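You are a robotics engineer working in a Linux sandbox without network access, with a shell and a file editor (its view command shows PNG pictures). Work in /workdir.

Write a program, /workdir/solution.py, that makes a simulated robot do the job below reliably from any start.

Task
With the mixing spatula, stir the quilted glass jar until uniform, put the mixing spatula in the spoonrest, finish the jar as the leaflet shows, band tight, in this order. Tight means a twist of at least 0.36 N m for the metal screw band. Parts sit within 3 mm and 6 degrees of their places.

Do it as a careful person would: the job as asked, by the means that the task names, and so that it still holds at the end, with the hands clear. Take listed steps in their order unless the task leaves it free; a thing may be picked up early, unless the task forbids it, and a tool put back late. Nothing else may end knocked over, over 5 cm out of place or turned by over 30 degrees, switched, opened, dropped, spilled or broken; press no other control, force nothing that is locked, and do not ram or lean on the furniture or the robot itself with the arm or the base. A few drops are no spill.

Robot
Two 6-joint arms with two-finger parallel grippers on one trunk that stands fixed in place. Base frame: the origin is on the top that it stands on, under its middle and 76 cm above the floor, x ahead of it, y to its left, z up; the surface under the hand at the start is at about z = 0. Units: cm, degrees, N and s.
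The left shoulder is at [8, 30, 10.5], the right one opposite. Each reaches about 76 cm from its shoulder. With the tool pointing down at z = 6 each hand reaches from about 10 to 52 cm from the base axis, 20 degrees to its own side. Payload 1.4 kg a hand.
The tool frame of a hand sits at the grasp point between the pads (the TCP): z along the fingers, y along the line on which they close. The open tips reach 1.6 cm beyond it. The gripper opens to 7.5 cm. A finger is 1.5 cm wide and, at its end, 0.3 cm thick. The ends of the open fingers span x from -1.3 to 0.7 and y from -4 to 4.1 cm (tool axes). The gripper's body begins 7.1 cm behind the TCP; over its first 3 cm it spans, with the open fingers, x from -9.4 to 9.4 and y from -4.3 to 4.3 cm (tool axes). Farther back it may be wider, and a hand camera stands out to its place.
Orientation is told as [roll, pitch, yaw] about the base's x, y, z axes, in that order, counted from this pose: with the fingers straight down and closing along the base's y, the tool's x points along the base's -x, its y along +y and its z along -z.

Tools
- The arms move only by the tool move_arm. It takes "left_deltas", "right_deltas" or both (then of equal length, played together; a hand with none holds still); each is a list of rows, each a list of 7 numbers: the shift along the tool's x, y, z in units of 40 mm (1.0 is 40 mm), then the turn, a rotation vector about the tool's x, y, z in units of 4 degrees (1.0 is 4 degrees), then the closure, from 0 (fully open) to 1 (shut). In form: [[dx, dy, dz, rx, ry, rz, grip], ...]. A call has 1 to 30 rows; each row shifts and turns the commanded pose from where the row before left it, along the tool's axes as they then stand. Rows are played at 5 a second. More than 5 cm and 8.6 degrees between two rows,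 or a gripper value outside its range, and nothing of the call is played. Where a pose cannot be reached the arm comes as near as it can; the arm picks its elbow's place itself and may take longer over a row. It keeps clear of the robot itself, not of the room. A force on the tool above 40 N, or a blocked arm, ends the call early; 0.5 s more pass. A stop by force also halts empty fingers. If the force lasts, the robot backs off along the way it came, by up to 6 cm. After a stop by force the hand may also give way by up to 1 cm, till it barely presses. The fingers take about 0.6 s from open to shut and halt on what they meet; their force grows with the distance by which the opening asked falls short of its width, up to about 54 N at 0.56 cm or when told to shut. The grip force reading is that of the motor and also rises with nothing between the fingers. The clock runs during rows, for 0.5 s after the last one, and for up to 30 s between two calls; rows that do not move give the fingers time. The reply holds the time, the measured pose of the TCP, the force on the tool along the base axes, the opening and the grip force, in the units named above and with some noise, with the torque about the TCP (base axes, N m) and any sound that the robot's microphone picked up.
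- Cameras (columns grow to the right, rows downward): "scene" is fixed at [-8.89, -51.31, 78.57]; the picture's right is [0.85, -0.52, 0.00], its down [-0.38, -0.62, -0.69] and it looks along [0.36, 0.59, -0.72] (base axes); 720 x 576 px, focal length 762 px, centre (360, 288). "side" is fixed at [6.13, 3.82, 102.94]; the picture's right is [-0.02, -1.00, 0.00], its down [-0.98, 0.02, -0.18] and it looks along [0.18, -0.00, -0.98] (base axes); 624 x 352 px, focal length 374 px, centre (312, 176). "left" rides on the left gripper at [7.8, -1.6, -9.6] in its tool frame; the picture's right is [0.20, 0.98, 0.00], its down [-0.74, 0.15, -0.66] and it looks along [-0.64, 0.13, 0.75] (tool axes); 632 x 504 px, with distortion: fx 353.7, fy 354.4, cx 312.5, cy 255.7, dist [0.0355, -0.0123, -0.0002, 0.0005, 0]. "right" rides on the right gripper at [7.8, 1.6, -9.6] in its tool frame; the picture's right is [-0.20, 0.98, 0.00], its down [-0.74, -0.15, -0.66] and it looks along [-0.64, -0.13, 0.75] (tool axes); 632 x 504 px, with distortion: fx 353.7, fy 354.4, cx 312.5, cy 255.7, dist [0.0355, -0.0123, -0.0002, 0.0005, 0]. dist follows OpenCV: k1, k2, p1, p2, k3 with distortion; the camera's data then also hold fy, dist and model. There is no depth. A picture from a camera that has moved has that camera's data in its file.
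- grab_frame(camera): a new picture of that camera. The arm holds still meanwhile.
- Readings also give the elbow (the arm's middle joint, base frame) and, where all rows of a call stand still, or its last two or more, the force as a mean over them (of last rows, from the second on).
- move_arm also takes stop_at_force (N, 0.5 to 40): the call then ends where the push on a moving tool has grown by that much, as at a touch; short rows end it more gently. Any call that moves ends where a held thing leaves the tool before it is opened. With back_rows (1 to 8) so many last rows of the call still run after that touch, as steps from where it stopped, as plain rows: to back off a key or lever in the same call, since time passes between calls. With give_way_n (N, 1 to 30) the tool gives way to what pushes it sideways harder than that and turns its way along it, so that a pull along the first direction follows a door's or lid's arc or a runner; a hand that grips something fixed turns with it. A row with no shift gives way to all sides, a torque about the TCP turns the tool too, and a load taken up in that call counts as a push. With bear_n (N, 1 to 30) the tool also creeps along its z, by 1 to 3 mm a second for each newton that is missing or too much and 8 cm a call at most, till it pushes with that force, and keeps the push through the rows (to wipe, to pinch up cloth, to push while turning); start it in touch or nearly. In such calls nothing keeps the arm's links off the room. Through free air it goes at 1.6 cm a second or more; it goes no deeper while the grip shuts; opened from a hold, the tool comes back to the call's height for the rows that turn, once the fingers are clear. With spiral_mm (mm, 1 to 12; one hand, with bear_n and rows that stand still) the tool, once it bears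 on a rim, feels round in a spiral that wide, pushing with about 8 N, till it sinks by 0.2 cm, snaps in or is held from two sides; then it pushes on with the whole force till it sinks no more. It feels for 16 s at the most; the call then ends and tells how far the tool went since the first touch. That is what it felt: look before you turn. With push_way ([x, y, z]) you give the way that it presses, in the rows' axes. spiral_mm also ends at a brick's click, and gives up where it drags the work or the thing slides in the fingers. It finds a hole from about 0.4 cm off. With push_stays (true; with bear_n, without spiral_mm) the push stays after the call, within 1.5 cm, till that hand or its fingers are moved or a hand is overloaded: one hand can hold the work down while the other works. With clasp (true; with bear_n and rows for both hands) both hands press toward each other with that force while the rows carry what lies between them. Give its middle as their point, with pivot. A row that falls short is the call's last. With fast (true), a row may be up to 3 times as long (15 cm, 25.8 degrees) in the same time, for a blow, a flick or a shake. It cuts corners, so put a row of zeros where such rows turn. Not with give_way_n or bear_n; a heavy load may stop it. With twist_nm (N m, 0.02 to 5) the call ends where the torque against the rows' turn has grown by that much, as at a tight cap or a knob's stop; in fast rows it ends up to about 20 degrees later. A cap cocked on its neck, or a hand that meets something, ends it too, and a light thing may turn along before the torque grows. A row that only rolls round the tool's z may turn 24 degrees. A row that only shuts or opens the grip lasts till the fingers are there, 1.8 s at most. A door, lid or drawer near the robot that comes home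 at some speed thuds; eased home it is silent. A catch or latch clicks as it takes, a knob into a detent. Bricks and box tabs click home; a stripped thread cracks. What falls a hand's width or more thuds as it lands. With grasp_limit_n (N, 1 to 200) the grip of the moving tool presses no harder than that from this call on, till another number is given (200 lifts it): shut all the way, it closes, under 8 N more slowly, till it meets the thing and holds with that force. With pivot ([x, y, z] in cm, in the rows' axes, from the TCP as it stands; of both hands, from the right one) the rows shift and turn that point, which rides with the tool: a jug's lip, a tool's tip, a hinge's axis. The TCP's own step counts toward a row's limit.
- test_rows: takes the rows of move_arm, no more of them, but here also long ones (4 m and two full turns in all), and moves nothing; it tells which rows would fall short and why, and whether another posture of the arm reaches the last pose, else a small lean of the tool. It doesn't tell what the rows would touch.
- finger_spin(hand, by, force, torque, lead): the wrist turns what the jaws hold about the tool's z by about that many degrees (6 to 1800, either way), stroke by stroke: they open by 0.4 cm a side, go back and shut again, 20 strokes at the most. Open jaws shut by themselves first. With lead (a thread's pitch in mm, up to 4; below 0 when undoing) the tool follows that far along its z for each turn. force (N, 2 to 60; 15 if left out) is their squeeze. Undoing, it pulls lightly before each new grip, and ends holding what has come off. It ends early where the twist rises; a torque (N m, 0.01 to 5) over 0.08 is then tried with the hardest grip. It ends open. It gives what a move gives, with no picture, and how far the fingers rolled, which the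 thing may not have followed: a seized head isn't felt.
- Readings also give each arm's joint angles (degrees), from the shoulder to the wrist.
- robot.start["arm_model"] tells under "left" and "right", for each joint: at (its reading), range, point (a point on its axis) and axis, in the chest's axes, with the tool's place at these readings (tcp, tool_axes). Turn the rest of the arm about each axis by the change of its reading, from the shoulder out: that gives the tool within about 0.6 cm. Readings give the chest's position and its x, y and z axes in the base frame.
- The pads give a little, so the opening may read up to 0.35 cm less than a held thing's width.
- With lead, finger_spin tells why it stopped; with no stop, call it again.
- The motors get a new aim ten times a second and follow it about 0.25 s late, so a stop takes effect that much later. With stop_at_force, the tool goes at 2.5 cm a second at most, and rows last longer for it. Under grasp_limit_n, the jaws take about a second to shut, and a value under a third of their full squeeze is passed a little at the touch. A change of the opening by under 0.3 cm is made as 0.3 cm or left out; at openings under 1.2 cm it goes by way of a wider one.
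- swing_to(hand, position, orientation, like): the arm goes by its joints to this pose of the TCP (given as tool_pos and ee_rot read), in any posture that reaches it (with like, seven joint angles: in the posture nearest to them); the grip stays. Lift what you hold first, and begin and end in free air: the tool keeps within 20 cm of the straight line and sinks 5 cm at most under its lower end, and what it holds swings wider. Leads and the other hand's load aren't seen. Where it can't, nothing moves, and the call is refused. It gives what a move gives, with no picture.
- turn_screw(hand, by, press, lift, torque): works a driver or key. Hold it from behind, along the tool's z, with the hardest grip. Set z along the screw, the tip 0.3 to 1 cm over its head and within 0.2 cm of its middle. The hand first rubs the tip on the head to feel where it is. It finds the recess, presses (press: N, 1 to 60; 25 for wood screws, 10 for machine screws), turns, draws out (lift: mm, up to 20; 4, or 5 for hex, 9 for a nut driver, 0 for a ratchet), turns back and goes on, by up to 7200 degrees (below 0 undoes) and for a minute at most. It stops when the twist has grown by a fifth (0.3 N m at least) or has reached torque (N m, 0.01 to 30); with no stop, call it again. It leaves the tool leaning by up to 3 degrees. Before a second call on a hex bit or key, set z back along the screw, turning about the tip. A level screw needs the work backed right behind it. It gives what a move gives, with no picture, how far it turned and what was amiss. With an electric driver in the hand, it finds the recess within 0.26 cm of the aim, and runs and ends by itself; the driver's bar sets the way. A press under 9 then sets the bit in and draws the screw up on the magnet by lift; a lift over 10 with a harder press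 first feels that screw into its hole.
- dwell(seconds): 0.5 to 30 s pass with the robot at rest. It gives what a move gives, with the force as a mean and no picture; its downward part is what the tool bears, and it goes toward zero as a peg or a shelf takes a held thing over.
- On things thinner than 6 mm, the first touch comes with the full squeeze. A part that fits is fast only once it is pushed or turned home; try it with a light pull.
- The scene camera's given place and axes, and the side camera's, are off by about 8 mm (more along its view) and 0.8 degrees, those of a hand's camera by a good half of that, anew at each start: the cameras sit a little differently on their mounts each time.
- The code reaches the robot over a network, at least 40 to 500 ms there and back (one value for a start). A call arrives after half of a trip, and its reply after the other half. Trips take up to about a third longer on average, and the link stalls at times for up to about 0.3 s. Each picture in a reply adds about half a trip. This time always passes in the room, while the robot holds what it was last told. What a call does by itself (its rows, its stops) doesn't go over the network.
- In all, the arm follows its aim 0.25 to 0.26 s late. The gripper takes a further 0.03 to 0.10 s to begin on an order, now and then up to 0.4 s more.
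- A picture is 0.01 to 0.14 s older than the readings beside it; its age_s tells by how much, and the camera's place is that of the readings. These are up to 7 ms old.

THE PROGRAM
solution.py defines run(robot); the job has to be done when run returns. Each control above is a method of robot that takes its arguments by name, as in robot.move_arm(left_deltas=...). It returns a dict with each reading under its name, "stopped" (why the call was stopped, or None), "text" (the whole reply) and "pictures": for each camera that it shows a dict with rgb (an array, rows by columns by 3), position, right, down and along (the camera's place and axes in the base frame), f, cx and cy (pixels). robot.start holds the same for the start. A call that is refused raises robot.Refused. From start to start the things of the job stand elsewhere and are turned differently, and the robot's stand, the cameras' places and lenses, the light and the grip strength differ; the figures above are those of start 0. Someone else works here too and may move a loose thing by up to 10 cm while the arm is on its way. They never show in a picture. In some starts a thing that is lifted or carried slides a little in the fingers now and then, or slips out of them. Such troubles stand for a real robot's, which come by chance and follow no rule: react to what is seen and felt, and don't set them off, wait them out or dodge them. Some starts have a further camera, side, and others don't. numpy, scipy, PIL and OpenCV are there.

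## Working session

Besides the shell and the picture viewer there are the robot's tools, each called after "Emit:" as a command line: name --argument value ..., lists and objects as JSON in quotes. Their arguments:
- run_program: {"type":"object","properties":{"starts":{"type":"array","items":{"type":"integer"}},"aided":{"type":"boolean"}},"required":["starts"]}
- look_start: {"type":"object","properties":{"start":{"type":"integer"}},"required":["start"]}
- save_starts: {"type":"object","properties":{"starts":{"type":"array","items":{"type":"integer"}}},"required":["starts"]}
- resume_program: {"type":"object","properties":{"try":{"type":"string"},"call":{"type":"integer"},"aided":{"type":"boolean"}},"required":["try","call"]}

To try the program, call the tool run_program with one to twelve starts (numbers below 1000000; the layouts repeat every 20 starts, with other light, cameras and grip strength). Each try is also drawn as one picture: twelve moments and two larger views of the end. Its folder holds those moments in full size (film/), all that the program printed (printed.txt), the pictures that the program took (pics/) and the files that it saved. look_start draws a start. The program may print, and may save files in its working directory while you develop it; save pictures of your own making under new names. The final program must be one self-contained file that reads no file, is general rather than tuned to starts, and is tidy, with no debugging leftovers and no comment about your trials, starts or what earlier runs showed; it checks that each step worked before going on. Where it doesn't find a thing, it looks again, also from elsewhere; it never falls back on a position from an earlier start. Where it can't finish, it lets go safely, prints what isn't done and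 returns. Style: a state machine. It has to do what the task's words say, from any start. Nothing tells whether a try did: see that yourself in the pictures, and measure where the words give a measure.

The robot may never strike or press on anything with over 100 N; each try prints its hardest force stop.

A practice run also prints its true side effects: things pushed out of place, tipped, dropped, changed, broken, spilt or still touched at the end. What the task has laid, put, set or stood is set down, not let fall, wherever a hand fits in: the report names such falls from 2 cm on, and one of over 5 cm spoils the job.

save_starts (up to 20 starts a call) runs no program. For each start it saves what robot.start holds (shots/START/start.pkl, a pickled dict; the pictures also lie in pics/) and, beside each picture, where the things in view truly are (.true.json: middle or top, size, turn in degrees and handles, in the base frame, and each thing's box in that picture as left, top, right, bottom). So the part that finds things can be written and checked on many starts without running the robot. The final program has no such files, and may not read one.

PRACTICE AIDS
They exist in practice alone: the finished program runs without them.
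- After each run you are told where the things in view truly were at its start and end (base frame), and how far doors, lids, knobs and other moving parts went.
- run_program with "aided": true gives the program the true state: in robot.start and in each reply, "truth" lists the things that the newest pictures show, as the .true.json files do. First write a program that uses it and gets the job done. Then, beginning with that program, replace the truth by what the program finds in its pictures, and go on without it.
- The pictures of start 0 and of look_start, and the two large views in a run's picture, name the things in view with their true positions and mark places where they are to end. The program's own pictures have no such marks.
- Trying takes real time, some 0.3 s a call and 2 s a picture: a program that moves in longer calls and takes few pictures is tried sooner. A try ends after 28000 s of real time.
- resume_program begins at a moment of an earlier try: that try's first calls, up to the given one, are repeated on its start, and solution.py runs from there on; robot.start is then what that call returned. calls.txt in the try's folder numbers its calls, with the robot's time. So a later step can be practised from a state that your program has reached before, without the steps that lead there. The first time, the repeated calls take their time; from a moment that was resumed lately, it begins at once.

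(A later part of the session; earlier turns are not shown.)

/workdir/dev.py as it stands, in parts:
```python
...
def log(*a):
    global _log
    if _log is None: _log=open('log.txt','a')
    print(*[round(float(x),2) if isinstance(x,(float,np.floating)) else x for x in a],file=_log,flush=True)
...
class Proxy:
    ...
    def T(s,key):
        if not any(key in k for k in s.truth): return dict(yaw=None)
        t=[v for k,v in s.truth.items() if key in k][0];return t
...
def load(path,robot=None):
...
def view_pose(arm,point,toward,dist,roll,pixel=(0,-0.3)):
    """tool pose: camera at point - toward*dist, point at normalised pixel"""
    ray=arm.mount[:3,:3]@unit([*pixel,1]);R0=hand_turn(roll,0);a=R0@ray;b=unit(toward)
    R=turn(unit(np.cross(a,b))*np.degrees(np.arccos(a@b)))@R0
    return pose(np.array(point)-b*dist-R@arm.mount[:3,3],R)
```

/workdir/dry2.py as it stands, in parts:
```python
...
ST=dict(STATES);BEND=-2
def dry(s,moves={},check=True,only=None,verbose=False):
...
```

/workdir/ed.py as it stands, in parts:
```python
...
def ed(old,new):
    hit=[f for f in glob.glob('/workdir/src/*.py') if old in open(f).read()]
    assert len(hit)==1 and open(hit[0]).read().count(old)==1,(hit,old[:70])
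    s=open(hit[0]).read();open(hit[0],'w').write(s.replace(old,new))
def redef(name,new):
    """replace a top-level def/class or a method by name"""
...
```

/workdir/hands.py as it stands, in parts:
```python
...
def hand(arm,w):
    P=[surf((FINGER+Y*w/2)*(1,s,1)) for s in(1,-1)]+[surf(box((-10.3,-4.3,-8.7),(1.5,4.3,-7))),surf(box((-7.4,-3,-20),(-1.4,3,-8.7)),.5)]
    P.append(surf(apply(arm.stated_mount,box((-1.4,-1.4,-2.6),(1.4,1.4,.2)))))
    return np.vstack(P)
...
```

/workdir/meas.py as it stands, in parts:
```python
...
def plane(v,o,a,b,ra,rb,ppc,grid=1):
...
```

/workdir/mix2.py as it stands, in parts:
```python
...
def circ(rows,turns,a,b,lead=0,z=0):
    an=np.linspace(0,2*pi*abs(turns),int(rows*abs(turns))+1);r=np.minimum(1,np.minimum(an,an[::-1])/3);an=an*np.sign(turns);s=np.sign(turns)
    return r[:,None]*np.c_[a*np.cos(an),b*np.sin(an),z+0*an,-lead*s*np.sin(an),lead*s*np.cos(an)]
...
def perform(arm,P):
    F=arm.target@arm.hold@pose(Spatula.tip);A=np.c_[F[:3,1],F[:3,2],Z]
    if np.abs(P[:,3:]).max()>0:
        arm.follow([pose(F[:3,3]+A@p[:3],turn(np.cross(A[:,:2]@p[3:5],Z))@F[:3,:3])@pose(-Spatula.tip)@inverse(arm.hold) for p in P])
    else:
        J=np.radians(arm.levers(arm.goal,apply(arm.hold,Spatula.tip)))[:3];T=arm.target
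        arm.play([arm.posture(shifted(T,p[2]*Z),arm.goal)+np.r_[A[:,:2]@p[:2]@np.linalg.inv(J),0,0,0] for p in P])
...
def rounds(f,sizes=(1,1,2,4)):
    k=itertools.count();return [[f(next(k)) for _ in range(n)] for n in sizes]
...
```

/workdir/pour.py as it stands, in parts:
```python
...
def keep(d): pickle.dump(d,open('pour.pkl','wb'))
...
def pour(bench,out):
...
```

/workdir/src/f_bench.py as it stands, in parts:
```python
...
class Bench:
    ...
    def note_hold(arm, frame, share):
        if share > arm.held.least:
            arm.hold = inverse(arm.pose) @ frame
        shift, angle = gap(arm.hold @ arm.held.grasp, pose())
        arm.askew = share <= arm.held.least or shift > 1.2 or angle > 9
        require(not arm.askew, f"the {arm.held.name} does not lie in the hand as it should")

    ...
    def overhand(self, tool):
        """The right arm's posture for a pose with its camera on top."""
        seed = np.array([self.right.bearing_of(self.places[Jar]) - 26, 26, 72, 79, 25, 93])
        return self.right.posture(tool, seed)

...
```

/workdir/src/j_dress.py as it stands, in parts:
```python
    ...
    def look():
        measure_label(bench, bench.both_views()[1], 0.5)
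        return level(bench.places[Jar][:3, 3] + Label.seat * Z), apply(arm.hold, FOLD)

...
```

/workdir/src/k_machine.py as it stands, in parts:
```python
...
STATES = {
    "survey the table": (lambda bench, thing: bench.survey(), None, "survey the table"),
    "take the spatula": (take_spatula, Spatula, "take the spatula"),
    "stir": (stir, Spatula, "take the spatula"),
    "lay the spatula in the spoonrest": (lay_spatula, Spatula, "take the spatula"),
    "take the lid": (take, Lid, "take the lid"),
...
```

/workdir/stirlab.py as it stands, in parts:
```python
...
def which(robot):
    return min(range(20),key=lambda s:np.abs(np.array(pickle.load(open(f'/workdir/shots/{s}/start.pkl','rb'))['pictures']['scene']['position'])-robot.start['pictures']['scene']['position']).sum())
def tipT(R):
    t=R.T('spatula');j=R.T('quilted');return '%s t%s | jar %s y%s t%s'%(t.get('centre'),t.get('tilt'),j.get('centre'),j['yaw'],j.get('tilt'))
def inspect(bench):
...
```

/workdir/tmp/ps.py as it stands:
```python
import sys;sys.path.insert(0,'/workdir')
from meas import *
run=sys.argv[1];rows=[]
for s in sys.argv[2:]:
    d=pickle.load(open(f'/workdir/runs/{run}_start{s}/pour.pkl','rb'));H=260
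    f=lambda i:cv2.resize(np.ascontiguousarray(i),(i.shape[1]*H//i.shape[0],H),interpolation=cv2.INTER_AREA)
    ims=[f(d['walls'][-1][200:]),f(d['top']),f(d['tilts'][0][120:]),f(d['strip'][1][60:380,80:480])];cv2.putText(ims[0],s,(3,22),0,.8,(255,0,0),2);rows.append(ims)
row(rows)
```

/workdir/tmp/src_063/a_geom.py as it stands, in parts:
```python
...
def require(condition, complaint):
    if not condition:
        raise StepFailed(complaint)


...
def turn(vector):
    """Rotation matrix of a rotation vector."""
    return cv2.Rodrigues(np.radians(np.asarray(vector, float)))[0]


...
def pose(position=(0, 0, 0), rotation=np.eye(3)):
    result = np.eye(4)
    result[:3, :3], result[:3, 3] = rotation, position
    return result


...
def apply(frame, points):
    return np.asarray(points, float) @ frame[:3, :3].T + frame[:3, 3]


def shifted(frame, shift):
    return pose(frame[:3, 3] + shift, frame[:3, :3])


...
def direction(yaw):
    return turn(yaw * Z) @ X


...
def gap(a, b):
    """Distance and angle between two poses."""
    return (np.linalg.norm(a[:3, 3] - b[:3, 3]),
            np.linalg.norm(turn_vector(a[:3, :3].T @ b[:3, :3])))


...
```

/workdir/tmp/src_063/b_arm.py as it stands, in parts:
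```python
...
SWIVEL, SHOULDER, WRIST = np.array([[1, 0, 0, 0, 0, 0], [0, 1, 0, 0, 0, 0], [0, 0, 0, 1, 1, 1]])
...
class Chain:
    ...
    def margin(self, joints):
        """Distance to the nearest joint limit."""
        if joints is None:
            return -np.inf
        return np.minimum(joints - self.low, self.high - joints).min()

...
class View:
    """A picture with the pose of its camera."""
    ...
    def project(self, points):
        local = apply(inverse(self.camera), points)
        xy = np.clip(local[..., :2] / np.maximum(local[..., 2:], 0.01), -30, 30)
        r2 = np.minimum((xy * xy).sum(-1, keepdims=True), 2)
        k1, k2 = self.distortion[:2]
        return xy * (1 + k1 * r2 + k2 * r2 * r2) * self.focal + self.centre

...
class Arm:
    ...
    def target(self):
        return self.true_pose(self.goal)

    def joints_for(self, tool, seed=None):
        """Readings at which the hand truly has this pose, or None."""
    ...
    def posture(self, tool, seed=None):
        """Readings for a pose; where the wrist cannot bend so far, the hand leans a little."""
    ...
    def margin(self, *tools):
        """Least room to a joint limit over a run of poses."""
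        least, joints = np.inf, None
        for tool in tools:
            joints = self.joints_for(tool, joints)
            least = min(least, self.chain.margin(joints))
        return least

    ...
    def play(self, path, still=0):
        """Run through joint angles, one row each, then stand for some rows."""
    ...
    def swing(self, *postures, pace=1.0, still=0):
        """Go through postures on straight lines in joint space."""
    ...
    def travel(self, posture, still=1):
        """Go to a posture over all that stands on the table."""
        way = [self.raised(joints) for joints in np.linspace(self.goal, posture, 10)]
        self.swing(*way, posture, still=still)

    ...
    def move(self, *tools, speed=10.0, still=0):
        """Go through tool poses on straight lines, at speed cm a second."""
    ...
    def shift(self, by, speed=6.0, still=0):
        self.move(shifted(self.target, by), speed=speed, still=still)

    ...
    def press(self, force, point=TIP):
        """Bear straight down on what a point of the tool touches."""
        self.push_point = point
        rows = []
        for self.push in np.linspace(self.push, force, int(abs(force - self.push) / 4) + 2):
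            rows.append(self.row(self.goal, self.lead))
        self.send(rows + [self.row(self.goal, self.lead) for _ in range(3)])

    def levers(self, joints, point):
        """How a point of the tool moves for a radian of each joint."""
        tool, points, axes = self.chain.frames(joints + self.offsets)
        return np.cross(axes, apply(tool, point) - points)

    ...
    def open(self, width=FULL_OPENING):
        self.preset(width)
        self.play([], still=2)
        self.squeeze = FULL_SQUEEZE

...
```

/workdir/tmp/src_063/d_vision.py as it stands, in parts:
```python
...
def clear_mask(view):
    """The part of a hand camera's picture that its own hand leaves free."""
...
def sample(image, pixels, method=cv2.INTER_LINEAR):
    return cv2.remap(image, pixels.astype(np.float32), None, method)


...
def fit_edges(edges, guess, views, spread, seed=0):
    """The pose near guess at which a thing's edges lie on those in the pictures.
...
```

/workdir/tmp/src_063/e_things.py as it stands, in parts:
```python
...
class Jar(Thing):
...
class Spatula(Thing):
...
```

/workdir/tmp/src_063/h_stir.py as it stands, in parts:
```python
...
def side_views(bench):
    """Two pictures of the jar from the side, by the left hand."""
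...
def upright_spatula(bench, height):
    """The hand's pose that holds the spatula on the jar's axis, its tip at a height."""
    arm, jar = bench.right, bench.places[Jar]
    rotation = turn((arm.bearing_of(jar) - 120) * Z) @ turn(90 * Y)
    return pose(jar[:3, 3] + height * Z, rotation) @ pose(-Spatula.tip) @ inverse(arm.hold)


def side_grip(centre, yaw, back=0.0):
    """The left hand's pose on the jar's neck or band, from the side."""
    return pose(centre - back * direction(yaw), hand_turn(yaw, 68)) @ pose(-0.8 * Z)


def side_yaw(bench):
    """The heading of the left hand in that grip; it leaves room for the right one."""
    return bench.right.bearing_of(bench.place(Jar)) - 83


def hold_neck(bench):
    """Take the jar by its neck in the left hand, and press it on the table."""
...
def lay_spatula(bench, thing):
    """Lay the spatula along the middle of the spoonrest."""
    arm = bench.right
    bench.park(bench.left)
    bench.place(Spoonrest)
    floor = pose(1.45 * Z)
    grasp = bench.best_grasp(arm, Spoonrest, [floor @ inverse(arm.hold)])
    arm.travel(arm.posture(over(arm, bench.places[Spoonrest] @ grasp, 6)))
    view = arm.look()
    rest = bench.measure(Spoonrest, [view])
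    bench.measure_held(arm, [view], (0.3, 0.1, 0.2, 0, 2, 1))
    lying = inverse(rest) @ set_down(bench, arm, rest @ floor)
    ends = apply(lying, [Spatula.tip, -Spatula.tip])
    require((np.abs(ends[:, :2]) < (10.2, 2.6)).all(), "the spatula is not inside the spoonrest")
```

View /workdir/tmp/b.png

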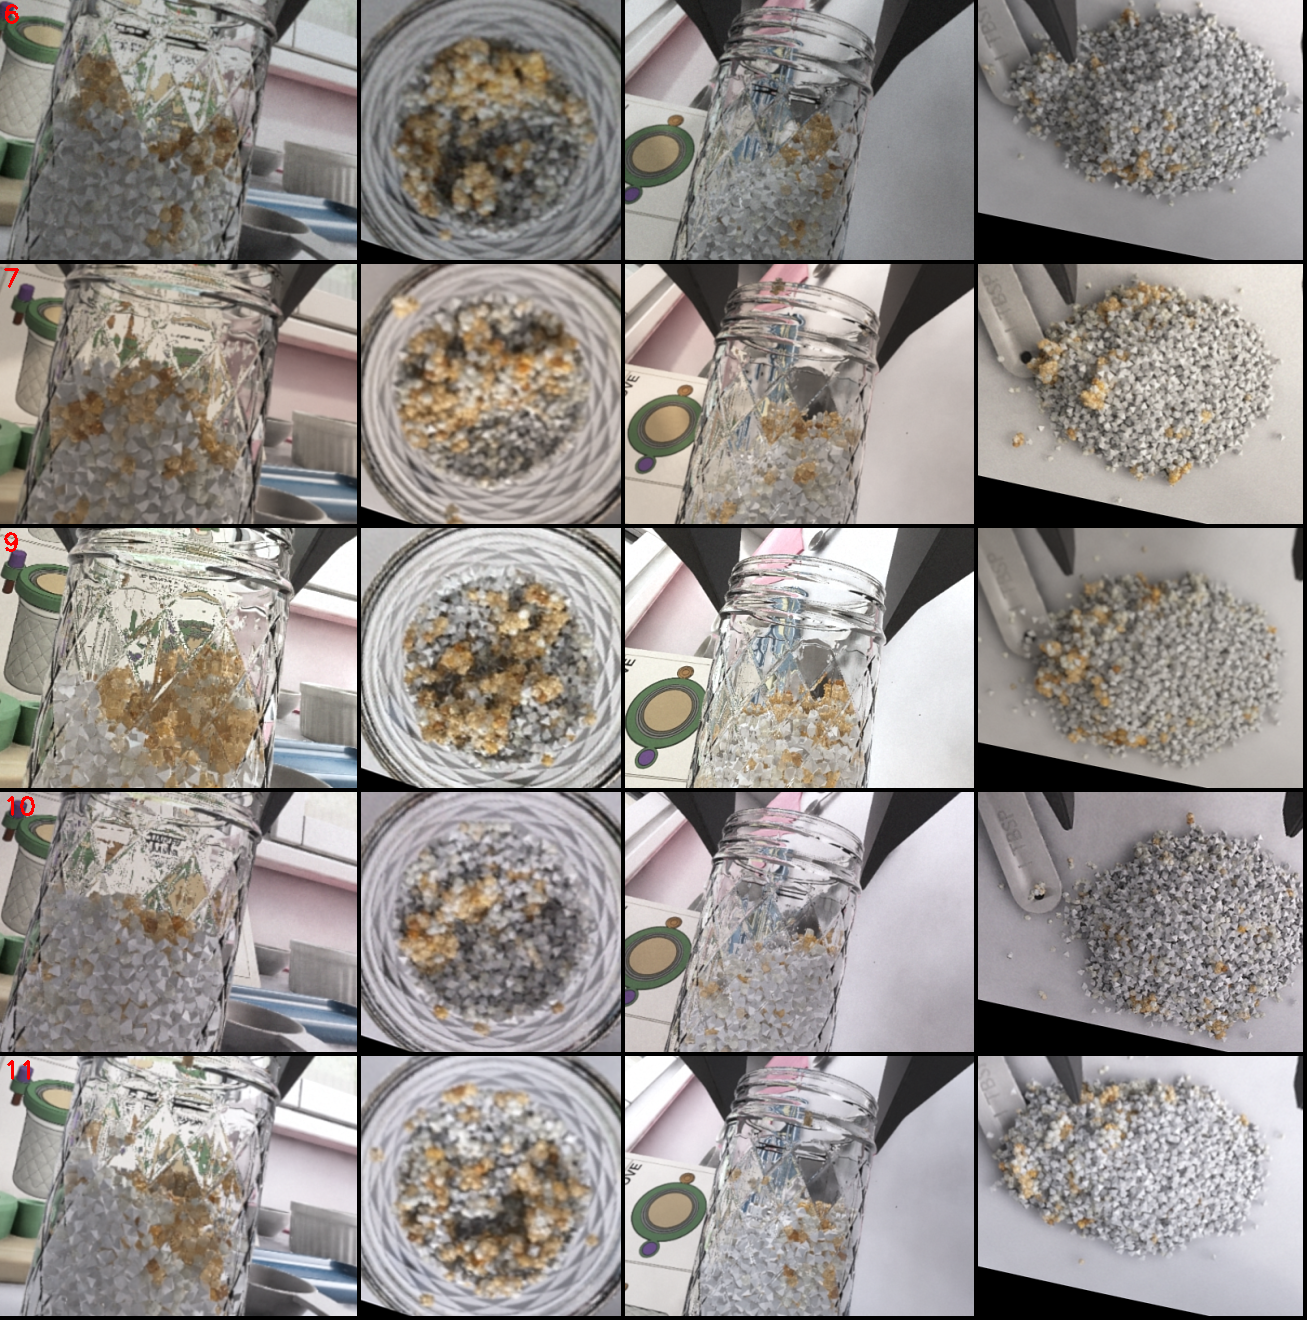

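View /workdir/tmp/a.png

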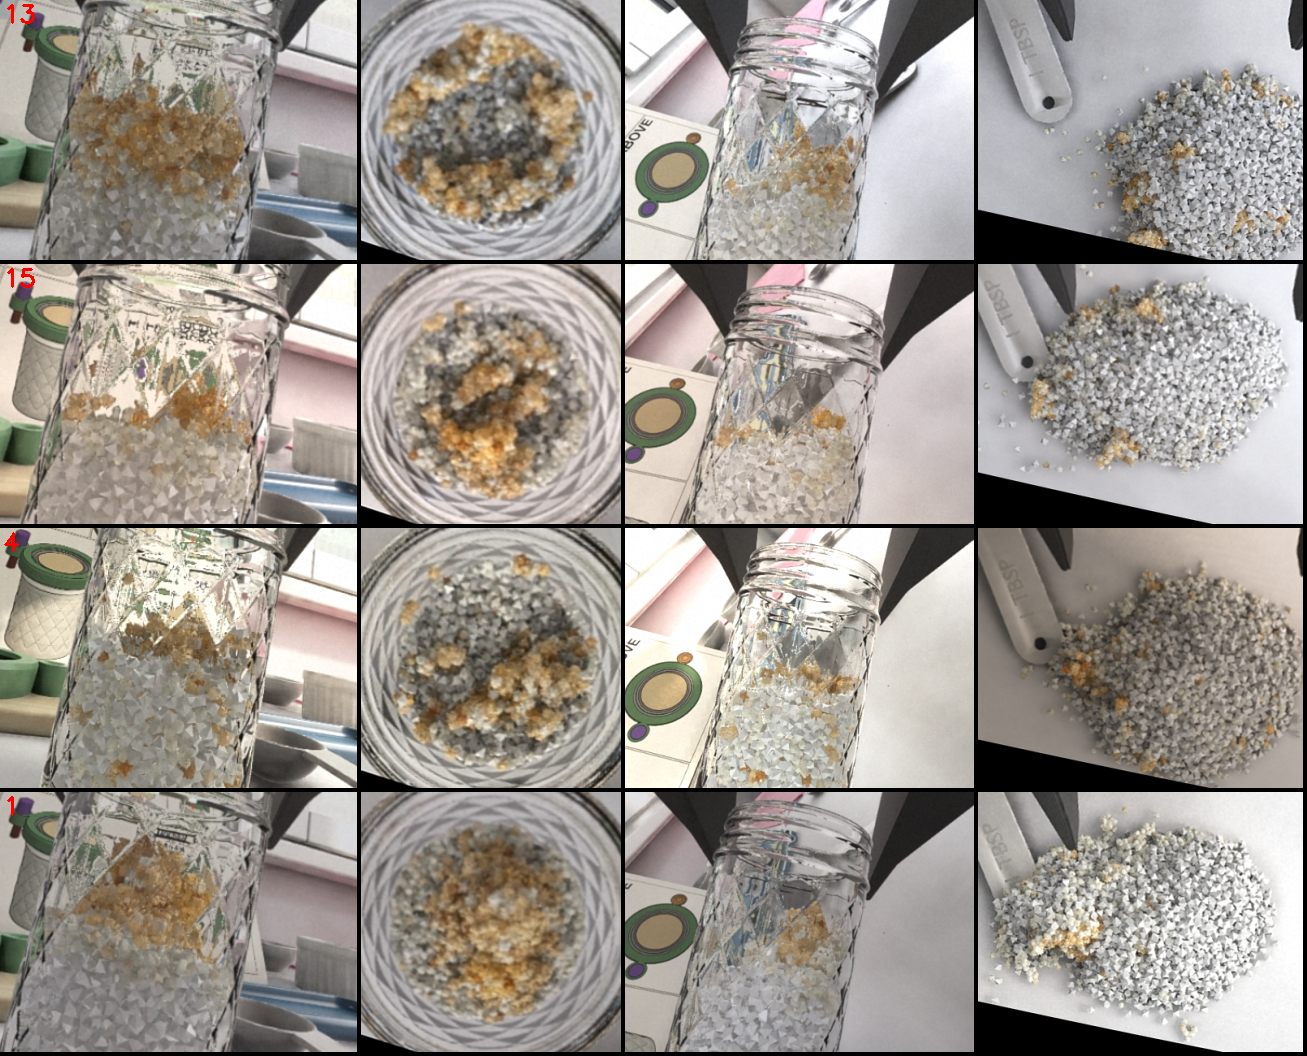

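```bash
cd /workdir; for s in 10 13; do grep -v "^   find" runs/064_start$s/log.txt | grep -v "^pour\|land\|jar  \[" | cut -c1-135 | sed -n 3,62p; echo; done; grep -A22 "^Spatula\|^class Spatula" src/e_things.py | head -50; for s in 1 2 3 4 6 7 9 10 11 13 15 16; do echo -n "$s: "; grep -h "== survey\|end call" runs/064_start$s/log.txt | grep -o "[0-9][0-9]:[0-9][0-9]:[0-9][0-9]" | tr '\n' ' '; done
```

```text
   fit 21 spatula  ['r66'] [ 16.29 -14.11   0.14] y7 t0 q0.76 d0.38 T [16.6, -14.0, 0.3] 
   fit 22 spatula  ['r68'] [ 16.25 -14.09   0.11] y7 t0 q0.71 d0.06 T [16.6, -14.0, 0.3] 
   shut 72 1.11 [ 0.2 -1.8  2.8]
== stir call 73 t 141.2 17:22:44
   fit 24 spatula _held ['l77', 'l79'] [30.92  4.73 20.77] y16 t90 q0.81 d0.27 T [31.1, 4.9, 20.9] 90
   shut 82 6.48 [-1.4  1.2  0.2]
look 168.8 [31.1, 4.9, 19.3] t90 | jar [31.1, 5.1, 5.1] y-90.0 t0 17:23:31
   fit 25 spatula _held ['l85'] [30.8   4.76 18.84] y-161 t90 q0.80 d0.32 T [31.1, 4.9, 19.3] 90
look 200.2 [31.0, 5.2, 19.6] t95 | jar [31.2, 5.1, 5.1] y-90.0 t0 17:29:20
   fit 26 spatula _held ['l92'] [30.85  4.98 19.27] y119 t96 q0.67 d0.39 T [31.0, 5.2, 19.6] 95
look 231.7 [31.1, 5.1, 19.6] t93 | jar [31.2, 5.0, 5.1] y-90.0 t0 17:33:44
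== lay the spatula in the spoonrest call 102 t 236.8 17:33:51
   fit 27 spoonrest  ['r107'] [41.46 -7.45 -0.38] y89 t0 q0.69 d0.47 T [42.0, -7.5, 0.4] 
   fit 28 spatula _held ['r107'] [41.23 -7.91  7.17] y88 t4 q0.77 d0.17 T [41.8, -7.8, 7.2] 4
!! lay the spatula in the spoonrest 107 the spatula does not lie in the hand as it should
== take the spatula call 111 t 257.2 17:34:24
   shut 119 1.17 [ 0.2 -0.4  0.7]
      ~ 120 spatula [ 16.5 -13.5   0.3] y8 t0
   fit 29 spatula  ['r122'] [ 16.55 -13.56   0.12] y7 t0 q0.72 d0.61 T [16.5, -13.5, 0.3] 
   fit 30 spatula  ['r125'] [ 16.49 -13.67  -0.03] y7 t0 q0.77 d0.20 T [16.5, -13.5, 0.3] 
   fit 31 spatula  ['r127'] [ 16.49 -13.66   0.04] y7 t0 q0.72 d0.08 T [16.5, -13.5, 0.3] 
   shut 131 1.08 [ 0.4 -1.4  1. ]
== stir call 132 t 294.6 17:35:17
   fit 33 spatula _held ['l136', 'l138'] [30.86  4.65 20.84] y27 t90 q0.84 d0.59 T [31.0, 4.9, 21.0] 90
   shut 141 6.48 [-0.7  1.   0.1]
look 322.0 [31.2, 4.9, 19.6] t90 | jar [31.2, 5.0, 5.1] y-90.0 t0 17:36:01
   fit 34 spatula _held ['l144'] [30.89  4.81 19.2 ] y169 t90 q0.83 d0.29 T [31.2, 4.9, 19.6] 90
look 353.4 [31.1, 4.8, 19.8] t94 | jar [31.2, 5.0, 5.1] y-90.0 t0 17:41:37
   fit 35 spatula _held ['l151'] [30.95  4.61 19.51] y115 t95 q0.81 d0.27 T [31.1, 4.8, 19.8] 94
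look 384.9 [31.1, 4.9, 19.6] t93 | jar [31.2, 5.0, 5.1] y-90.0 t0 17:46:57
      ~ 159 jar [31.3  4.9  5.1] y-91 t0
== lay the spatula in the spoonrest call 161 t 390.1 17:47:06
   fit 36 spoonrest  ['r166'] [41.52 -7.31 -0.3 ] y89 t0 q0.70 d0.17 T [42.0, -7.5, 0.4] 
   fit 37 spatula _held ['r166'] [41.37 -7.81  7.07] y88 t5 q0.74 d0.39 T [41.9, -7.3, 7.0] 4
!! lay the spatula in the spoonrest 166 the spatula does not lie in the hand as it should
== take the spatula call 170 t 410.6 17:47:48
   shut 176 1.14 [-0.6 -0.4  3.2]
      ~ 177 spatula [ 17.4 -12.9   0.3] y8 t0
   fit 38 spatula  ['r179'] [ 16.87 -13.04   0.23] y8 t0 q0.66 d0.75 T [17.4, -12.9, 0.3] 
   fit 39 spatula  ['r182'] [ 17.04 -13.     0.12] y8 t0 q0.76 d0.20 T [17.4, -12.9, 0.3] 
   fit 40 spatula  ['r184'] [ 16.94 -13.04   0.17] y8 t0 q0.64 d0.12 T [17.4, -12.9, 0.3] 
   shut 188 1.11 [-0.1 -0.2  1. ]
== stir call 189 t 444.4 17:48:55
   fit 42 spatula _held ['l193', 'l195'] [30.98  4.64 20.23] y-100 t90 q0.84 d0.25 T [31.2, 4.9, 20.3] 90
   shut 198 6.48 [-0.8  0.6  0.1]
look 472.0 [31.3, 4.9, 19.3] t90 | jar [31.3, 4.8, 5.1] y-91.0 t1 17:49:51
   fit 43 spatula _held ['l201'] [31.09  4.62 19.14] y156 t91 q0.77 d0.12 T [31.3, 4.9, 19.3] 90
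look 503.5 [31.1, 4.8, 19.6] t93 | jar [31.3, 4.8, 5.1] y-90.0 t1 17:57:07
   fit 44 spatula _held ['l208'] [30.89  4.51 19.3 ] y117 t94 q0.74 d0.18 T [31.1, 4.8, 19.6] 93
look 534.8 [31.2, 4.9, 19.6] t92 | jar [31.3, 4.8, 5.1] y-90.0 t0 18:02:26
== lay the spatula in the spoonrest call 218 t 539.8 18:02:34
   fit 45 spoonrest  ['r223'] [41.44 -7.42 -0.36] y89 t0 q0.68 d0.15 T [42.0, -7.5, 0.4] 
   fit 46 spatula _held ['r223'] [41.56 -7.36  7.25] y88 t0 q0.61 d0.12 T [42.1, -7.1, 7.4] 3
   shut 230 1.17 [-0.4  0.1  0.5]
      ~ 231 spatula [41.9 -7.   1.6] y91 t6
      ~ 232 spatula [41.9 -6.9  0.7] y91 t1
   fit 47 spatula  ['r233'] [41.27 -8.01  1.16] y89 t0 q0.68 d0.63 T [41.9, -6.9, 0.7] 1
== take the lid call 233 t 570.2 18:03:36
   shut 240 6.48 [-1.   1.4 -0.1]
      ~ 242 jar [30.7  5.7  8.7] y-91 t4

   fit 21 spatula  ['r66'] [ 24.9  -17.06  -0.09] y0 t0 q0.74 d0.34 T [25.8, -16.3, 0.3] 
   fit 22 spatula  ['r68'] [ 25.04 -17.09  -0.15] y0 t0 q0.64 d0.15 T [25.8, -16.3, 0.3] 
   shut 72 1.08 [-0.6  0.1  2.2]
== stir call 73 t 141.8 17:24:13
   fit 24 spatula _held ['l76', 'l78'] [31.08  4.18 20.55] y-10 t90 q0.80 d0.43 T [30.9, 5.0, 20.6] 90
   shut 81 6.48 [-1.2  0.6  0. ]
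look 167.6 [31.1, 5.0, 19.3] t90 | jar [31.1, 5.2, 5.1] y-90.0 t1 17:24:55
   fit 25 spatula _held ['l84'] [31.36  3.95 18.95] y-170 t90 q0.71 d0.30 T [31.1, 5.0, 19.3] 90
look 198.7 [30.9, 5.3, 19.3] t90 | jar [31.2, 5.1, 5.1] y-90.0 t0 17:26:36
   fit 26 spatula _held ['l92'] [31.26  4.27 18.98] y133 t92 q0.72 d0.13 T [30.9, 5.3, 19.3] 90
look 229.1 [30.8, 5.2, 19.5] t88 | jar [31.2, 5.1, 5.1] y-90.0 t0 17:30:56
== lay the spatula in the spoonrest call 102 t 234.3 17:31:03
   fit 27 spoonrest  ['r107'] [41.4  -8.07 -0.6 ] y87 t0 q0.91 d0.71 T [42.0, -7.5, 0.4] 
   fit 28 spatula _held ['r107'] [41.17 -9.06  6.91] y86 t3 q0.83 d0.11 T [41.7, -8.0, 7.4] 1
   shut 112 1.15 [-0.8 -0.1  0.5]
      ~ 113 spatula [41.9 -6.9  0.7] y91 t0
   fit 29 spatula  ['r115'] [41.17 -9.54  1.  ] y88 t0 q0.74 d1.50 T [41.9, -6.9, 0.7] 
!! lay the spatula in the spoonrest 115 the spatula is not inside the spoonrest
== take the spatula call 119 t 267.9 17:31:46
   fit 30 spatula  ['r123'] [41.26 -9.34  1.1 ] y89 t0 q0.79 d0.24 T [41.9, -6.9, 0.7] 
   fit 31 spatula  ['r125'] [41.13 -9.31  0.82] y88 t0 q0.74 d0.31 T [41.9, -6.9, 0.7] 
   shut 129 0.0 [ 0.2 -0.1 -0. ]
!! take the spatula 129 the fingers missed the spatula
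== take the spatula call 133 t 286.1 17:32:09
   fit 32 spatula  ['r137'] [41.21 -9.18  0.99] y89 t0 q0.80 d0.23 T [41.9, -6.9, 0.7] 
   fit 33 spatula  ['r139'] [41.14 -9.37  0.82] y89 t0 q0.71 d0.27 T [41.9, -6.9, 0.7] 
   shut 143 0.0 [-0.1  0.   0.2]
!! take the spatula 143 the fingers missed the spatula
== take the spatula call 147 t 303.4 17:32:30
   fit 34 spatula  ['r151'] [41.2  -9.17  1.01] y89 t0 q0.79 d0.28 T [41.9, -6.9, 0.7] 
   fit 35 spatula  ['r153'] [41.06 -9.31  0.83] y89 t0 q0.72 d0.27 T [41.9, -6.9, 0.7] 
   shut 159 1.12 [-0.2 -0.1  0.8]
== stir call 160 t 321.1 17:32:55
   fit 37 spatula _held ['l164', 'l166'] [30.81  4.85 19.45] y-85 t89 q0.78 d1.32 T [30.6, 5.7, 19.5] 89
   shut 169 6.48 [-0.9  0.8  0.2]
look 350.7 [31.2, 5.0, 19.5] t89 | jar [31.2, 5.2, 5.1] y-90.0 t0 17:33:45
   fit 38 spatula _held ['l172'] [31.4   3.98 19.01] y-75 t89 q0.67 d0.40 T [31.2, 5.0, 19.5] 89
!! stir 172 the spatula does not lie in the hand as it should
== lay the spatula in the spoonrest call 177 t 357.5 17:33:59
   fit 39 spoonrest  ['r182'] [41.48 -8.2  -0.54] y87 t0 q0.87 d0.17 T [42.0, -7.5, 0.4] 
   fit 40 spatula _held ['r182'] [41.52 -8.38  6.61] y87 t1 q0.82 d0.20 T [41.8, -7.1, 7.2] 2
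!! lay the spatula in the spoonrest 182 the spatula does not lie in the hand as it should
== take the spatula call 186 t 377.9 17:34:39
   shut 194 1.24 [-0.5 -0.3 -0. ]
      ~ 195 spatula [41.6 -8.1  0.7] y91 t1
   fit 41 spatula  ['r197'] [ 40.83 -10.18   0.87] y88 t0 q0.79 d0.90 T [41.6, -8.1, 0.7] 1
   fit 42 spatula  ['r200'] [ 40.84 -10.25   1.02] y89 t0 q0.84 d0.17 T [41.6, -8.1, 0.7] 1
   fit 43 spatula  ['r202'] [ 40.76 -10.24   0.73] y89 t0 q0.78 d0.30 T [41.6, -8.1, 0.7] 1
      ~ 208 spatula [41.8 -8.7  0.7] y90 t3
   shut 208 0.0 [-0.  -0.1  0.4]
!! take the spatula 208 the fingers missed the spatula
== take the spatula call 212 t 418.9 17:35:59
   fit 44 spatula  ['r216'] [ 41.06 -10.68   0.73] y88 t0 q0.82 d0.54 T [41.8, -8.7, 0.7] 3
   fit 45 spatula  ['r218'] [ 40.96 -11.     0.66] y88 t0 q0.72 d0.34 T [41.8, -8.7, 0.7] 3
   shut 223 1.15 [-0.8 -0.3  1.4]
== stir call 224 t 435.1 17:36:30
   fit 47 spatula _held ['l228', 'l230'] [31.07  4.7  19.33] y-74 t89 q0.76 d1.00 T [30.8, 5.6, 19.4] 89
   shut 233 6.48 [-1.   0.6 -0.2]
look 464.6 [31.1, 4.9, 19.0] t89 | jar [31.2, 5.2, 5.1] y-91.0 t1 17:37:30
   fit 48 spatula _held ['l236'] [31.33  3.87 18.56] y-154 t90 q0.80 d0.40 T [31.1, 4.9, 19.0] 89

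class Spatula(Thing):
    name, size, heights, yaws = "spatula", (17.5, 2.1, 0.3), (0.3,), range(-180, 180, 5)
    grasp, room, width = tips_at((-3, 0, -0.1), hand_turn(0, 27)), 3.2, 1.05
    middle_grasps = [tips_at((0, 0, -0.3), hand_turn(yaw)) for yaw in (0, 180)]
    edges = [mirrored([(-8.75, 0.68), (3, 0.45), (4.5, 1.03), (8.3, 1.03), (8.75, 0.6)], 0)]
    tip = 8.75 * X

    @staticmethod
    def looks(plan, yaw):
        def contrast(xs, half):
            beside = [patch(plan.yellow, yaw, xs, (y - 0.4, y + 0.4)) for y in (-1 - half, 1 + half)]
            return degree(patch(plan.yellow, yaw, xs, (-half, half)) - np.maximum(*beside), 0.25)

        parts = [contrast((-8.5, -3), 0.5), contrast((-3, 3), 0.4), contrast((4.5, 8.5), 1.0)]
        return np.min(parts, 0) + np.mean(parts, 0)


class Spoonrest(Thing):
    name, size, top, yaws, turns = "spoonrest", (21, 7, 1), 1.0, range(0, 180, 6), (0, 180)
    edges = [mirrored([(-10.5, 1.5), (-9.9, 2.9), (-8.5, 3.5), (8.5, 3.5), (9.9, 2.9), (10.5, 1.5)], 1)]

    @staticmethod
    def looks(plan, yaw):
1: 17:18:56 17:29:20 2: 17:18:00 17:29:51 3: 17:18:30 17:34:30 4: 17:17:59 17:45:49 6: 17:18:00 17:38:58 7: 17:18:30 17:37:15 9: 17:18:57 17:40:02 10: 17:17:59 18:06:59 11: 17:18:55 17:40:56 13: 17:18:30 17:54:52 15: 17:18:30 17:37:58 16: 17:18:57 17:37:27 
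```

```bash
cd /workdir; grep -n -A22 "^def clear_mask" src/d_vision.py; grep -n -A8 "^def unrolled" *.py src/*.py; cat > /tmp/c.py <<'E'
import sys;sys.path.insert(0,'/workdir')
from wrap import *
import glob
d=load('064_start4/'+sorted([os.path.basename(f)[:-4] for f in glob.glob('/workdir/runs/064_start4/c*.pkl')],key=lambda s:int(s[1:]))[3]);b=d['bench'];print(d['state'])
A=b.right;jar=b.places[Jar][:3,3];U=upright_spatula(b,11.5);print(jar,A.hold,U,U@A.mount,b.overhand(U),sep='\n')
E
python /tmp/c.py; ls runs/064_start4/pics | grep right.png | tail -8 | tr '\n' ' '; ls runs/ | grep 055
```

```text
3:def clear_mask(view):
4-    """The part of a hand camera's picture that its own hand leaves free."""
5-    mask = np.zeros(view.grey.shape, np.uint8)
6-    mask[2:420, 2:-2] = 1
7-    for side in (-1, 1):
8-        corners = (FINGER + Y * view.opening / 2) * (1, side, 1)
9-        hull = cv2.convexHull(view.project(apply(view.tool, corners)).round().astype(np.int32))
10-        cv2.fillPoly(mask, [hull], 0)
11-        cv2.polylines(mask, [hull], True, 0, 7)
12-    return mask
13-
14-
15-def sample(image, pixels, method=cv2.INTER_LINEAR):
16-    return cv2.remap(image, pixels.astype(np.float32), None, method)
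17-
18-
19-class Circle:
20-    """A level circular edge, or the outline of a ring that is rounded with radius tube.
21-
22-    arc limits it to a range of angles from the viewer's side.
23-    """
24-
25-    def __init__(self, radius, z, y=0.0, arc=(0, 180), tube=0.0):
lay the spatula in the spoonrest
[30.21  4.71 -0.33]
[[-0.9   0.02 -0.43 -2.61]
 [ 0.03  1.   -0.01 -0.09]
 [ 0.43 -0.02 -0.9   3.22]
 [ 0.    0.    0.    1.  ]]
[[-0.16  0.9  -0.4  31.14]
 [ 0.4   0.43  0.81  3.2 ]
 [ 0.9  -0.03 -0.43 23.67]
 [ 0.    0.    0.    1.  ]]
[[ 0.92  0.25 -0.31 34.99]
 [ 0.34 -0.9   0.29 -0.42]
 [-0.21 -0.37 -0.91 34.75]
 [ 0.    0.    0.    1.  ]]
[30.04 20.51 84.44 65.52 25.22 94.35]
074_right.png 081_right.png 083_right.png 139_right.png 147_right.png 176_right.png 178_right.png 180_right.png 055_start1
055_start10
055_start11
055_start2
055_start3
055_start4
055_start6
055_start7
055_start9
```

```bash
cd /workdir && cat > /tmp/c.py <<'E'
import sys;sys.path.insert(0,'/workdir')
from wrap import *
import glob
d=load('064_start4/'+sorted([os.path.basename(f)[:-4] for f in glob.glob('/workdir/runs/064_start4/c*.pkl')],key=lambda s:int(s[1:]))[3]);b=d['bench']
A=b.right;jar=b.places[Jar][:3,3];U=upright_spatula(b,11.5);S=U@A.hold
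pic=pickle.load(open('/workdir/shots/4/start.pkl','rb'))['pictures']['right']
g=np.mgrid[-2.3:2.4:.3,-2.3:2.4:.3].reshape(2,-1).T;g=g[np.hypot(*g.T)<2.3];P=jar+np.c_[g,0*g[:,0]+5]
out=[];q0=b.overhand(U);side=S[:3,1]*np.sign(S[0,1]);fw=np.cross(Z,side)
print(side,fw)
poly=np.array([(-8.75,.8),(3,.7),(4.5,1.3),(8.75,1.3),(8.75,-1.3),(4.5,-1.3),(3,-.7),(-8.75,-.8)]);poly=np.c_[poly,0*poly[:,0]]
for sx in np.arange(-8,9,2):
 for f in np.arange(-6,9,2):
  for pitch in (-15,0,15,30):
   for roll in (-20,-10,0,10,20):
    tip=apply(S,Spatula.tip);T=pose(tip+sx*side+f*fw,turn(pitch*side)@turn(roll*fw))@pose(-tip)@U
    v=View(pic,T@A.mount);v.tool=T;v.opening=1.1
    m=clear_mask(v);cv2.fillPoly(m,[v.project(apply(T@A.hold,poly)).round().astype(np.int32)],0)
    ok=sample(m,v.project(P)[None],cv2.INTER_NEAREST)[0]>0
    c=v.camera[:3,3];t=(jar[2]+10.1-P[:,2])/(c[2]-P[:,2]);M=P+t[:,None]*(c-P);ok&=np.hypot(*(M-jar)[:,:2].T)<2.7
    if ok.mean()>.45:
        q=A.joints_for(T,q0)
        if A.chain.margin(q)>3: out.append((round(ok.mean(),2),sx,f,pitch,roll,round(c[2]-5),q.round()))
for lim in (2,4,6,12):
    print('tip within',lim)
    for o in sorted([o for o in out if np.hypot(o[1],o[2])<=lim+.1],key=lambda o:-o[0])[:4]: print(*o)
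E
python /tmp/c.py
```

```text
[0.91 0.42 0.  ] [-0.42  0.91  0.  ]
tip within 2
tip within 4
0.77 -4 0 -15 20 29 [ 36.  28.  66.  84.  38. 110.]
0.56 -4 0 -15 10 30 [ 37.  20.  77.  75.  40. 108.]
tip within 6
1.0 -6 0 -15 20 29 [ 37.  23.  74.  81.  38. 111.]
0.97 -4 -4 -15 10 30 [31. 20. 75. 83. 39. 98.]
0.96 -6 0 -15 10 30 [ 38.  15.  83.  73.  40. 109.]
0.84 -6 0 0 20 28 [30. 25. 81. 85. 24. 94.]
tip within 12
1.0 -8 -4 -15 10 30 [32. 11. 87. 79. 39. 99.]
1.0 -8 -2 -15 10 30 [ 35.  10.  88.  75.  39. 105.]
1.0 -8 -2 -15 20 29 [ 34.  18.  80.  83.  38. 107.]
1.0 -8 0 -15 10 30 [ 39.  10.  89.  71.  40. 110.]
```

```bash
cd /workdir && python - <<'E'
from ed import *
import inspect,ed as E
print(inspect.getsource(E))
E
grep -n "note_hold\|measure_held" src/*.py
```

```text
import glob
def ed(old,new):
    hit=[f for f in glob.glob('/workdir/src/*.py') if old in open(f).read()]
    assert len(hit)==1 and open(hit[0]).read().count(old)==1,(hit,old[:70])
    s=open(hit[0]).read();open(hit[0],'w').write(s.replace(old,new))
def redef(name,new):
    """replace a top-level def/class or a method by name"""
    import re
    for f in glob.glob('/workdir/src/*.py'):
        L=open(f).read().split('\n')
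        for i,l in enumerate(L):
            m=re.match(r'( *)(def|class) %s\b'%name,l)
            if m:
                j=i+1
                while j<len(L) and (not L[j].strip() or len(L[j])-len(L[j].lstrip())>len(m[1])): j+=1
                if new:
                    while not L[j-1].strip(): j-=1
                open(f,'w').write('\n'.join(L[:i]+(new.strip('\n').split('\n') if new else [])+L[j:]));return
    raise KeyError(name)

src/f_bench.py:101:    def measure_held(self, arm, views, spread):
src/f_bench.py:103:        self.note_hold(arm, *fit_edges(arm.held.edges, arm.pose @ arm.hold, views, spread))
src/f_bench.py:106:    def note_hold(arm, frame, share):
src/h_stir.py:112:    bench.measure_held(right, side_views(bench), (0.4, 0.3, 0.5, 0, 4, 2))
src/h_stir.py:120:        bench.measure_held(right, [view], (0.25, 0.05, 0.1, 0, 4, 0))
src/h_stir.py:141:    bench.measure_held(arm, [view], (0.3, 0.1, 0.2, 0, 2, 1))
src/i_close.py:12:    bench.measure_held(arm, views, spread)
src/j_dress.py:181:        bench.note_hold(arm, *find_stem(thing, arm.pose @ first_hold, views))
```

```bash
cd /workdir && python - <<'E'
from ed import *
redef('measure_held','''
    def measure_held(self, arm, views, spread, leeway=1.0):
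        """See how a thing lies in the hand."""
        self.note_hold(arm, *fit_edges(arm.held.edges, arm.pose @ arm.hold, views, spread), leeway)
''')
ed("def note_hold(arm, frame, share):","def note_hold(arm, frame, share, leeway=1.0):")
ed("shift > 1.2 or angle > 9","max(shift / 1.2, angle / 9) > leeway")
ed("(0.3, 0.1, 0.2, 0, 2, 1))","(0.3, 0.1, 0.2, 0, 3, 1), leeway=2.2)")
ed("""    ends = apply(lying, [Spatula.tip, -Spatula.tip])
    require((np.abs(ends[:, :2]) < (10.2, 2.6)).all(), "the spatula is not inside the spoonrest")""",
"""    ends = apply(lying, [Spatula.tip, -Spatula.tip])
    require((np.abs(ends[:, :2]) < (12, 2.8)).all(), "the spatula is not in the spoonrest")""")
E
cat > pour2.py <<'E'
from pour import *
def path(amp,period,side=1,speriod=29,zamp=0,zphase=0,z0=0,lean=0,n=239,flip=0):
    k=np.arange(n+1);r=np.minimum(1,np.minimum(k/3,k[::-1]/10));a=2*pi*k/period
    s=np.where((k//flip)%2,-1,1) if flip else 1
    return np.c_[r*side*np.sin(2*pi*k/speriod),r*amp*np.sin(a),z0+r*zamp*(1+s*np.cos(a+np.radians(zphase)))/2,0*k,r*lean*np.sin(a)]
def perform2(arm,P):
    if np.abs(P[:,3:]).max()>0: return perform(arm,P)
    F=arm.target@arm.hold;A=np.c_[F[:3,1],F[:3,2],Z];J=np.radians(arm.levers(arm.goal,apply(arm.hold,Spatula.tip)))[:3]
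    arm.play(arm.goal+np.c_[P[:,:3]@A.T@np.linalg.inv(J),0*P[:,:3]])
def topview(bench):
    L,A=bench.arms;jar=bench.places[Jar][:3,3]
    A.move(upright_spatula(bench,12.5),shifted(upright_spatula(bench,12.5),(4,-14,0)),speed=12)
    L.travel(L.posture(view_pose(L,jar+5*Z,-Z,20.5,60,(0,-.45))));im=plane(L.look(),jar+5*Z,X,Y,(-3.6,3.6),(-3.6,3.6),55,0)
    L.travel(L.posture(side_grip(jar+16*Z,side_yaw(bench),8)));return im
def mix4(bench,rounds,out,tip=1.3):
    left,right=bench.arms;R=bench.rig.robot;yaw=side_yaw(bench);out.setdefault('walls',[]);out.setdefault('tops',[])
    right.travel(bench.overhand(upright_spatula(bench,12)))
    bench.measure_held(right,side_views(bench),(0.4,0.3,0.5,0,4,2),2)
    while len(out['tops'])<len(rounds):
        hold_neck(bench);right.move(upright_spatula(bench,11),speed=12,still=1)
        bench.measure_held(right,[left.look()],(0.25,0.05,0.1,0,4,0),2)
        right.move(upright_spatula(bench,11),upright_spatula(bench,tip),speed=8)
        perform2(right,rounds[len(out['tops'])])
        right.move(upright_spatula(bench,11),speed=8,still=1)
        v=left.look();out['walls'].append(v.rgb[:440,150:480][::-1,::-1].copy());log('look',R.t,tipT(R),time.strftime('%T'))
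        bench.measure_held(right,[v],(0.25,0.05,0.1,0,4,0),2);log('hold',gap(right.hold@Spatula.grasp,pose()))
        left.press(0,left.push_point);left.open();left.shift(-5*direction(yaw))
        out['tops'].append(topview(bench));keep(out)
def main(robot,PAT,tip=1.3):
    s=which(robot);out={}
    STATES['stir']=(lambda b,t:mix4(b,PAT[s],out,tip),Spatula,'take the spatula')
    STATES['take the lid']=(lambda b,t:pour(b,out),Lid,'lay the lid on')
    go(robot,until='lay the lid on',scene=False)
E
cat > tmp/pour2a.py <<'E'
import sys; sys.path.insert(0,'/workdir')
from pour2 import *
CIR=np.vstack([circ(7,4*(-1)**k,1.9,2.7) for k in range(8)])
ONE={1:path(3,6),2:path(3,4),3:path(2.6,10),4:CIR,6:path(2.9,6,1.7,7.3),7:path(2.9,8,1,37,3,0,flip=40),9:path(1.8,6,1,29,lean=-9),
 10:path(3,6,z0=-.4),11:path(2.8,6,1.9,23),13:path(2.2,6),15:path(2.9,8,1,37,2.2,90,flip=40),16:path(3,6,1,29,lean=7)}
PAT={s:[P]*4 for s,P in ONE.items()}
def run(robot): main(robot,PAT)
E
cat > /tmp/c.py <<'E'
import sys;sys.path.insert(0,'/workdir');sys.path.insert(0,'/workdir/tmp')
import os;os.makedirs('/tmp/dry',exist_ok=True);os.chdir('/tmp/dry')
import dry2,importlib,pour as PM,pour2 as P2
from pour2 import *
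M=importlib.import_module(sys.argv[1])
for s in map(int,sys.argv[2:]):
    out={}
    dry2.ST['stir']=(lambda b,t:mix4(b,[M.PAT[s][0][:60]]*2,out),Spatula,'stir')
    def p(b,t): raise KeyboardInterrupt
    dry2.ST['take the lid']=(p,Jar,'stir');Jar.width=6.6
    PM.tipT=P2.tipT=lambda R:''
    dry2.dry(s,verbose=False)
E
cp /tmp/c.py tmp/drymix.py; python tmp/drymix.py pour2a 1 2 7 9 15 16
```

```text
!! stir the right hand cannot reach [35.1 -8.1 24.9]
1 {} t 65 calls 21 stir/hands 0.2@attempt:34
!! stir the right hand cannot reach [35.1 -8.1 25. ]
2 {} t 67 calls 21 stir/hands 0.0@attempt:34
!! stir the right hand cannot reach [35.1 -8.1 24.9]
7 {} t 65 calls 21 stir/hands 0.0@attempt:34Traceback (most recent call last):
  File "/workdir/src/b_arm.py", line 251, in send
    reply = self.rig.call("move_arm", **{f"{self.side}_deltas": rows}, grasp_limit_n=self.squeeze)
  File "/workdir/src/b_arm.py", line 407, in call
    reply = getattr(self.robot, name)(**arguments)
  File "/workdir/dry2.py", line 39, in move_arm
    f.rep=lambda:None;ma(**{k+'_deltas':[row]});f.t-=.9;f.rep=rep
                      ~~^^^^^^^^^^^^^^^^^^^^^^^
  File "<string>", line 16, in move_arm
dry2.Fake.Refused: row too long [-0.57 -0.03 -0.72  0.04  2.17  0.12  1.  ]

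During handling of the above exception, another exception occurred:

Traceback (most recent call last):
  File "/workdir/tmp/drymix.py", line 12, in <module>
    dry2.dry(s,verbose=False)
    ~~~~~~~~^^^^^^^^^^^^^^^^^
  File "/workdir/dry2.py", line 65, in dry
    try: work(b,ORDER[0]);cur[0]='end';b.park(*b.arms)
         ~~~~^^^^^^^^^^^^
  File "/workdir/src/k_machine.py", line 47, in work
    if attempt(step, bench, thing):
       ~~~~~~~^^^^^^^^^^^^^^^^^^^^
  File "/workdir/src/k_machine.py", line 34, in attempt
    action(*arguments)
    ~~~~~~^^^^^^^^^^^^
  File "/workdir/dry2.py", line 61, in h
    try: return g(b,th)
                ~^^^^^^
  File "/workdir/tmp/drymix.py", line 8, in <lambda>
    dry2.ST['stir']=(lambda b,t:mix4(b,[M.PAT[s][0][:60]]*2,out),Spatula,'stir')
                                ~~~~^^^^^^^^^^^^^^^^^^^^^^^^^^^^
  File "/workdir/pour2.py", line 23, in mix4
    perform2(right,rounds[len(out['tops'])])
    ~~~~~~~~^^^^^^^^^^^^^^^^^^^^^^^^^^^^^^^^
  File "/workdir/pour2.py", line 7, in perform2
    if np.abs(P[:,3:]).max()>0: return perform(arm,P)
                                       ~~~~~~~^^^^^^^
  File "/workdir/mix2.py", line 22, in perform
    arm.follow([pose(F[:3,3]+A@p[:3],turn(np.cross(A[:,:2]@p[3:5],Z))@F[:3,:3])@pose(-Spatula.tip)@inverse(arm.hold) for p in P])
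    ~~~~~~~~~~^^^^^^^^^^^^^^^^^^^^^^^^^^^^^^^^^^^^^^^^^^^^^^^^^^^^^^^^^^^^^^^^^^^^^^^^^^^^^^^^^^^^^^^^^^^^^^^^^^^^^^^^^^^^^^^^^^^
  File "/workdir/src/b_arm.py", line 305, in follow
    self.play(path[1:], still)
    ~~~~~~~~~^^^^^^^^^^^^^^^^^
  File "/workdir/src/b_arm.py", line 236, in play
    self.send(rows)
    ~~~~~~~~~^^^^^^
  File "/workdir/src/b_arm.py", line 253, in send
    self.anchor()
    ~~~~~~~~~~~^^
  File "/workdir/src/b_arm.py", line 213, in anchor
    self.rig.call("swing_to", hand=self.side, position=tool[:3, 3].tolist(),
    ~~~~~~~~~~~~~^^^^^^^^^^^^^^^^^^^^^^^^^^^^^^^^^^^^^^^^^^^^^^^^^^^^^^^^^^^
  File "/workdir/src/b_arm.py", line 408, in call
    self.left.note(reply)
    ~~~~~~~~~~~~~~^^^^^^^
  File "/workdir/src/b_arm.py", line 143, in note
    rotation = Rotation.from_euler("xyz", reading("ee_rot"), degrees=True).as_matrix() @ DOWN
                                          ~~~~~~~^^^^^^^^^^
  File "/workdir/src/b_arm.py", line 141, in reading
    return np.array(reply[f"{self.side}_{name}"], float)
                    ~~~~~^^^^^^^^^^^^^^^^^^^^^^^
TypeError: 'NoneType' object is not subscriptable
```

```bash
cd /workdir && python - <<'E'
s=open('pour2.py').read()
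s=s.replace("A.move(upright_spatula(bench,12.5),shifted(upright_spatula(bench,12.5),(4,-14,0)),speed=12)","A.move(upright_spatula(bench,12.5),speed=12);q=A.goal.copy();A.swing(q-40*SWIVEL)")
s=s.replace("side_yaw(bench),8)));return im","side_yaw(bench),8)));A.swing(q);return im")
open('pour2.py','w').write(s)
E
sed -i 's/9:path(1.8,6,1,29,lean=-9)/9:path(1.8,7,1,29,lean=-8)/' tmp/pour2a.py; python tmp/drymix.py pour2a 1 2 7 9 15 16 2>&1 | tail -12 | cut -c1-200
```

```text
1 {} t 160 calls 49 stir/hands 0.2@attempt:34
2 {} t 162 calls 49 stir/hands 0.0@attempt:34
7 {} t 159 calls 49 stir/hands 0.0@attempt:34
9 {} t 160 calls 49 stir/hands -0.3@attempt:34
15 {} t 161 calls 49 stir/hands -0.3@attempt:34
16 {} t 163 calls 50 stir/hands 0.1@attempt:34
```

```bash
cd /workdir && cp tmp/pour2a.py solution.py
```

```text
(no output)
```

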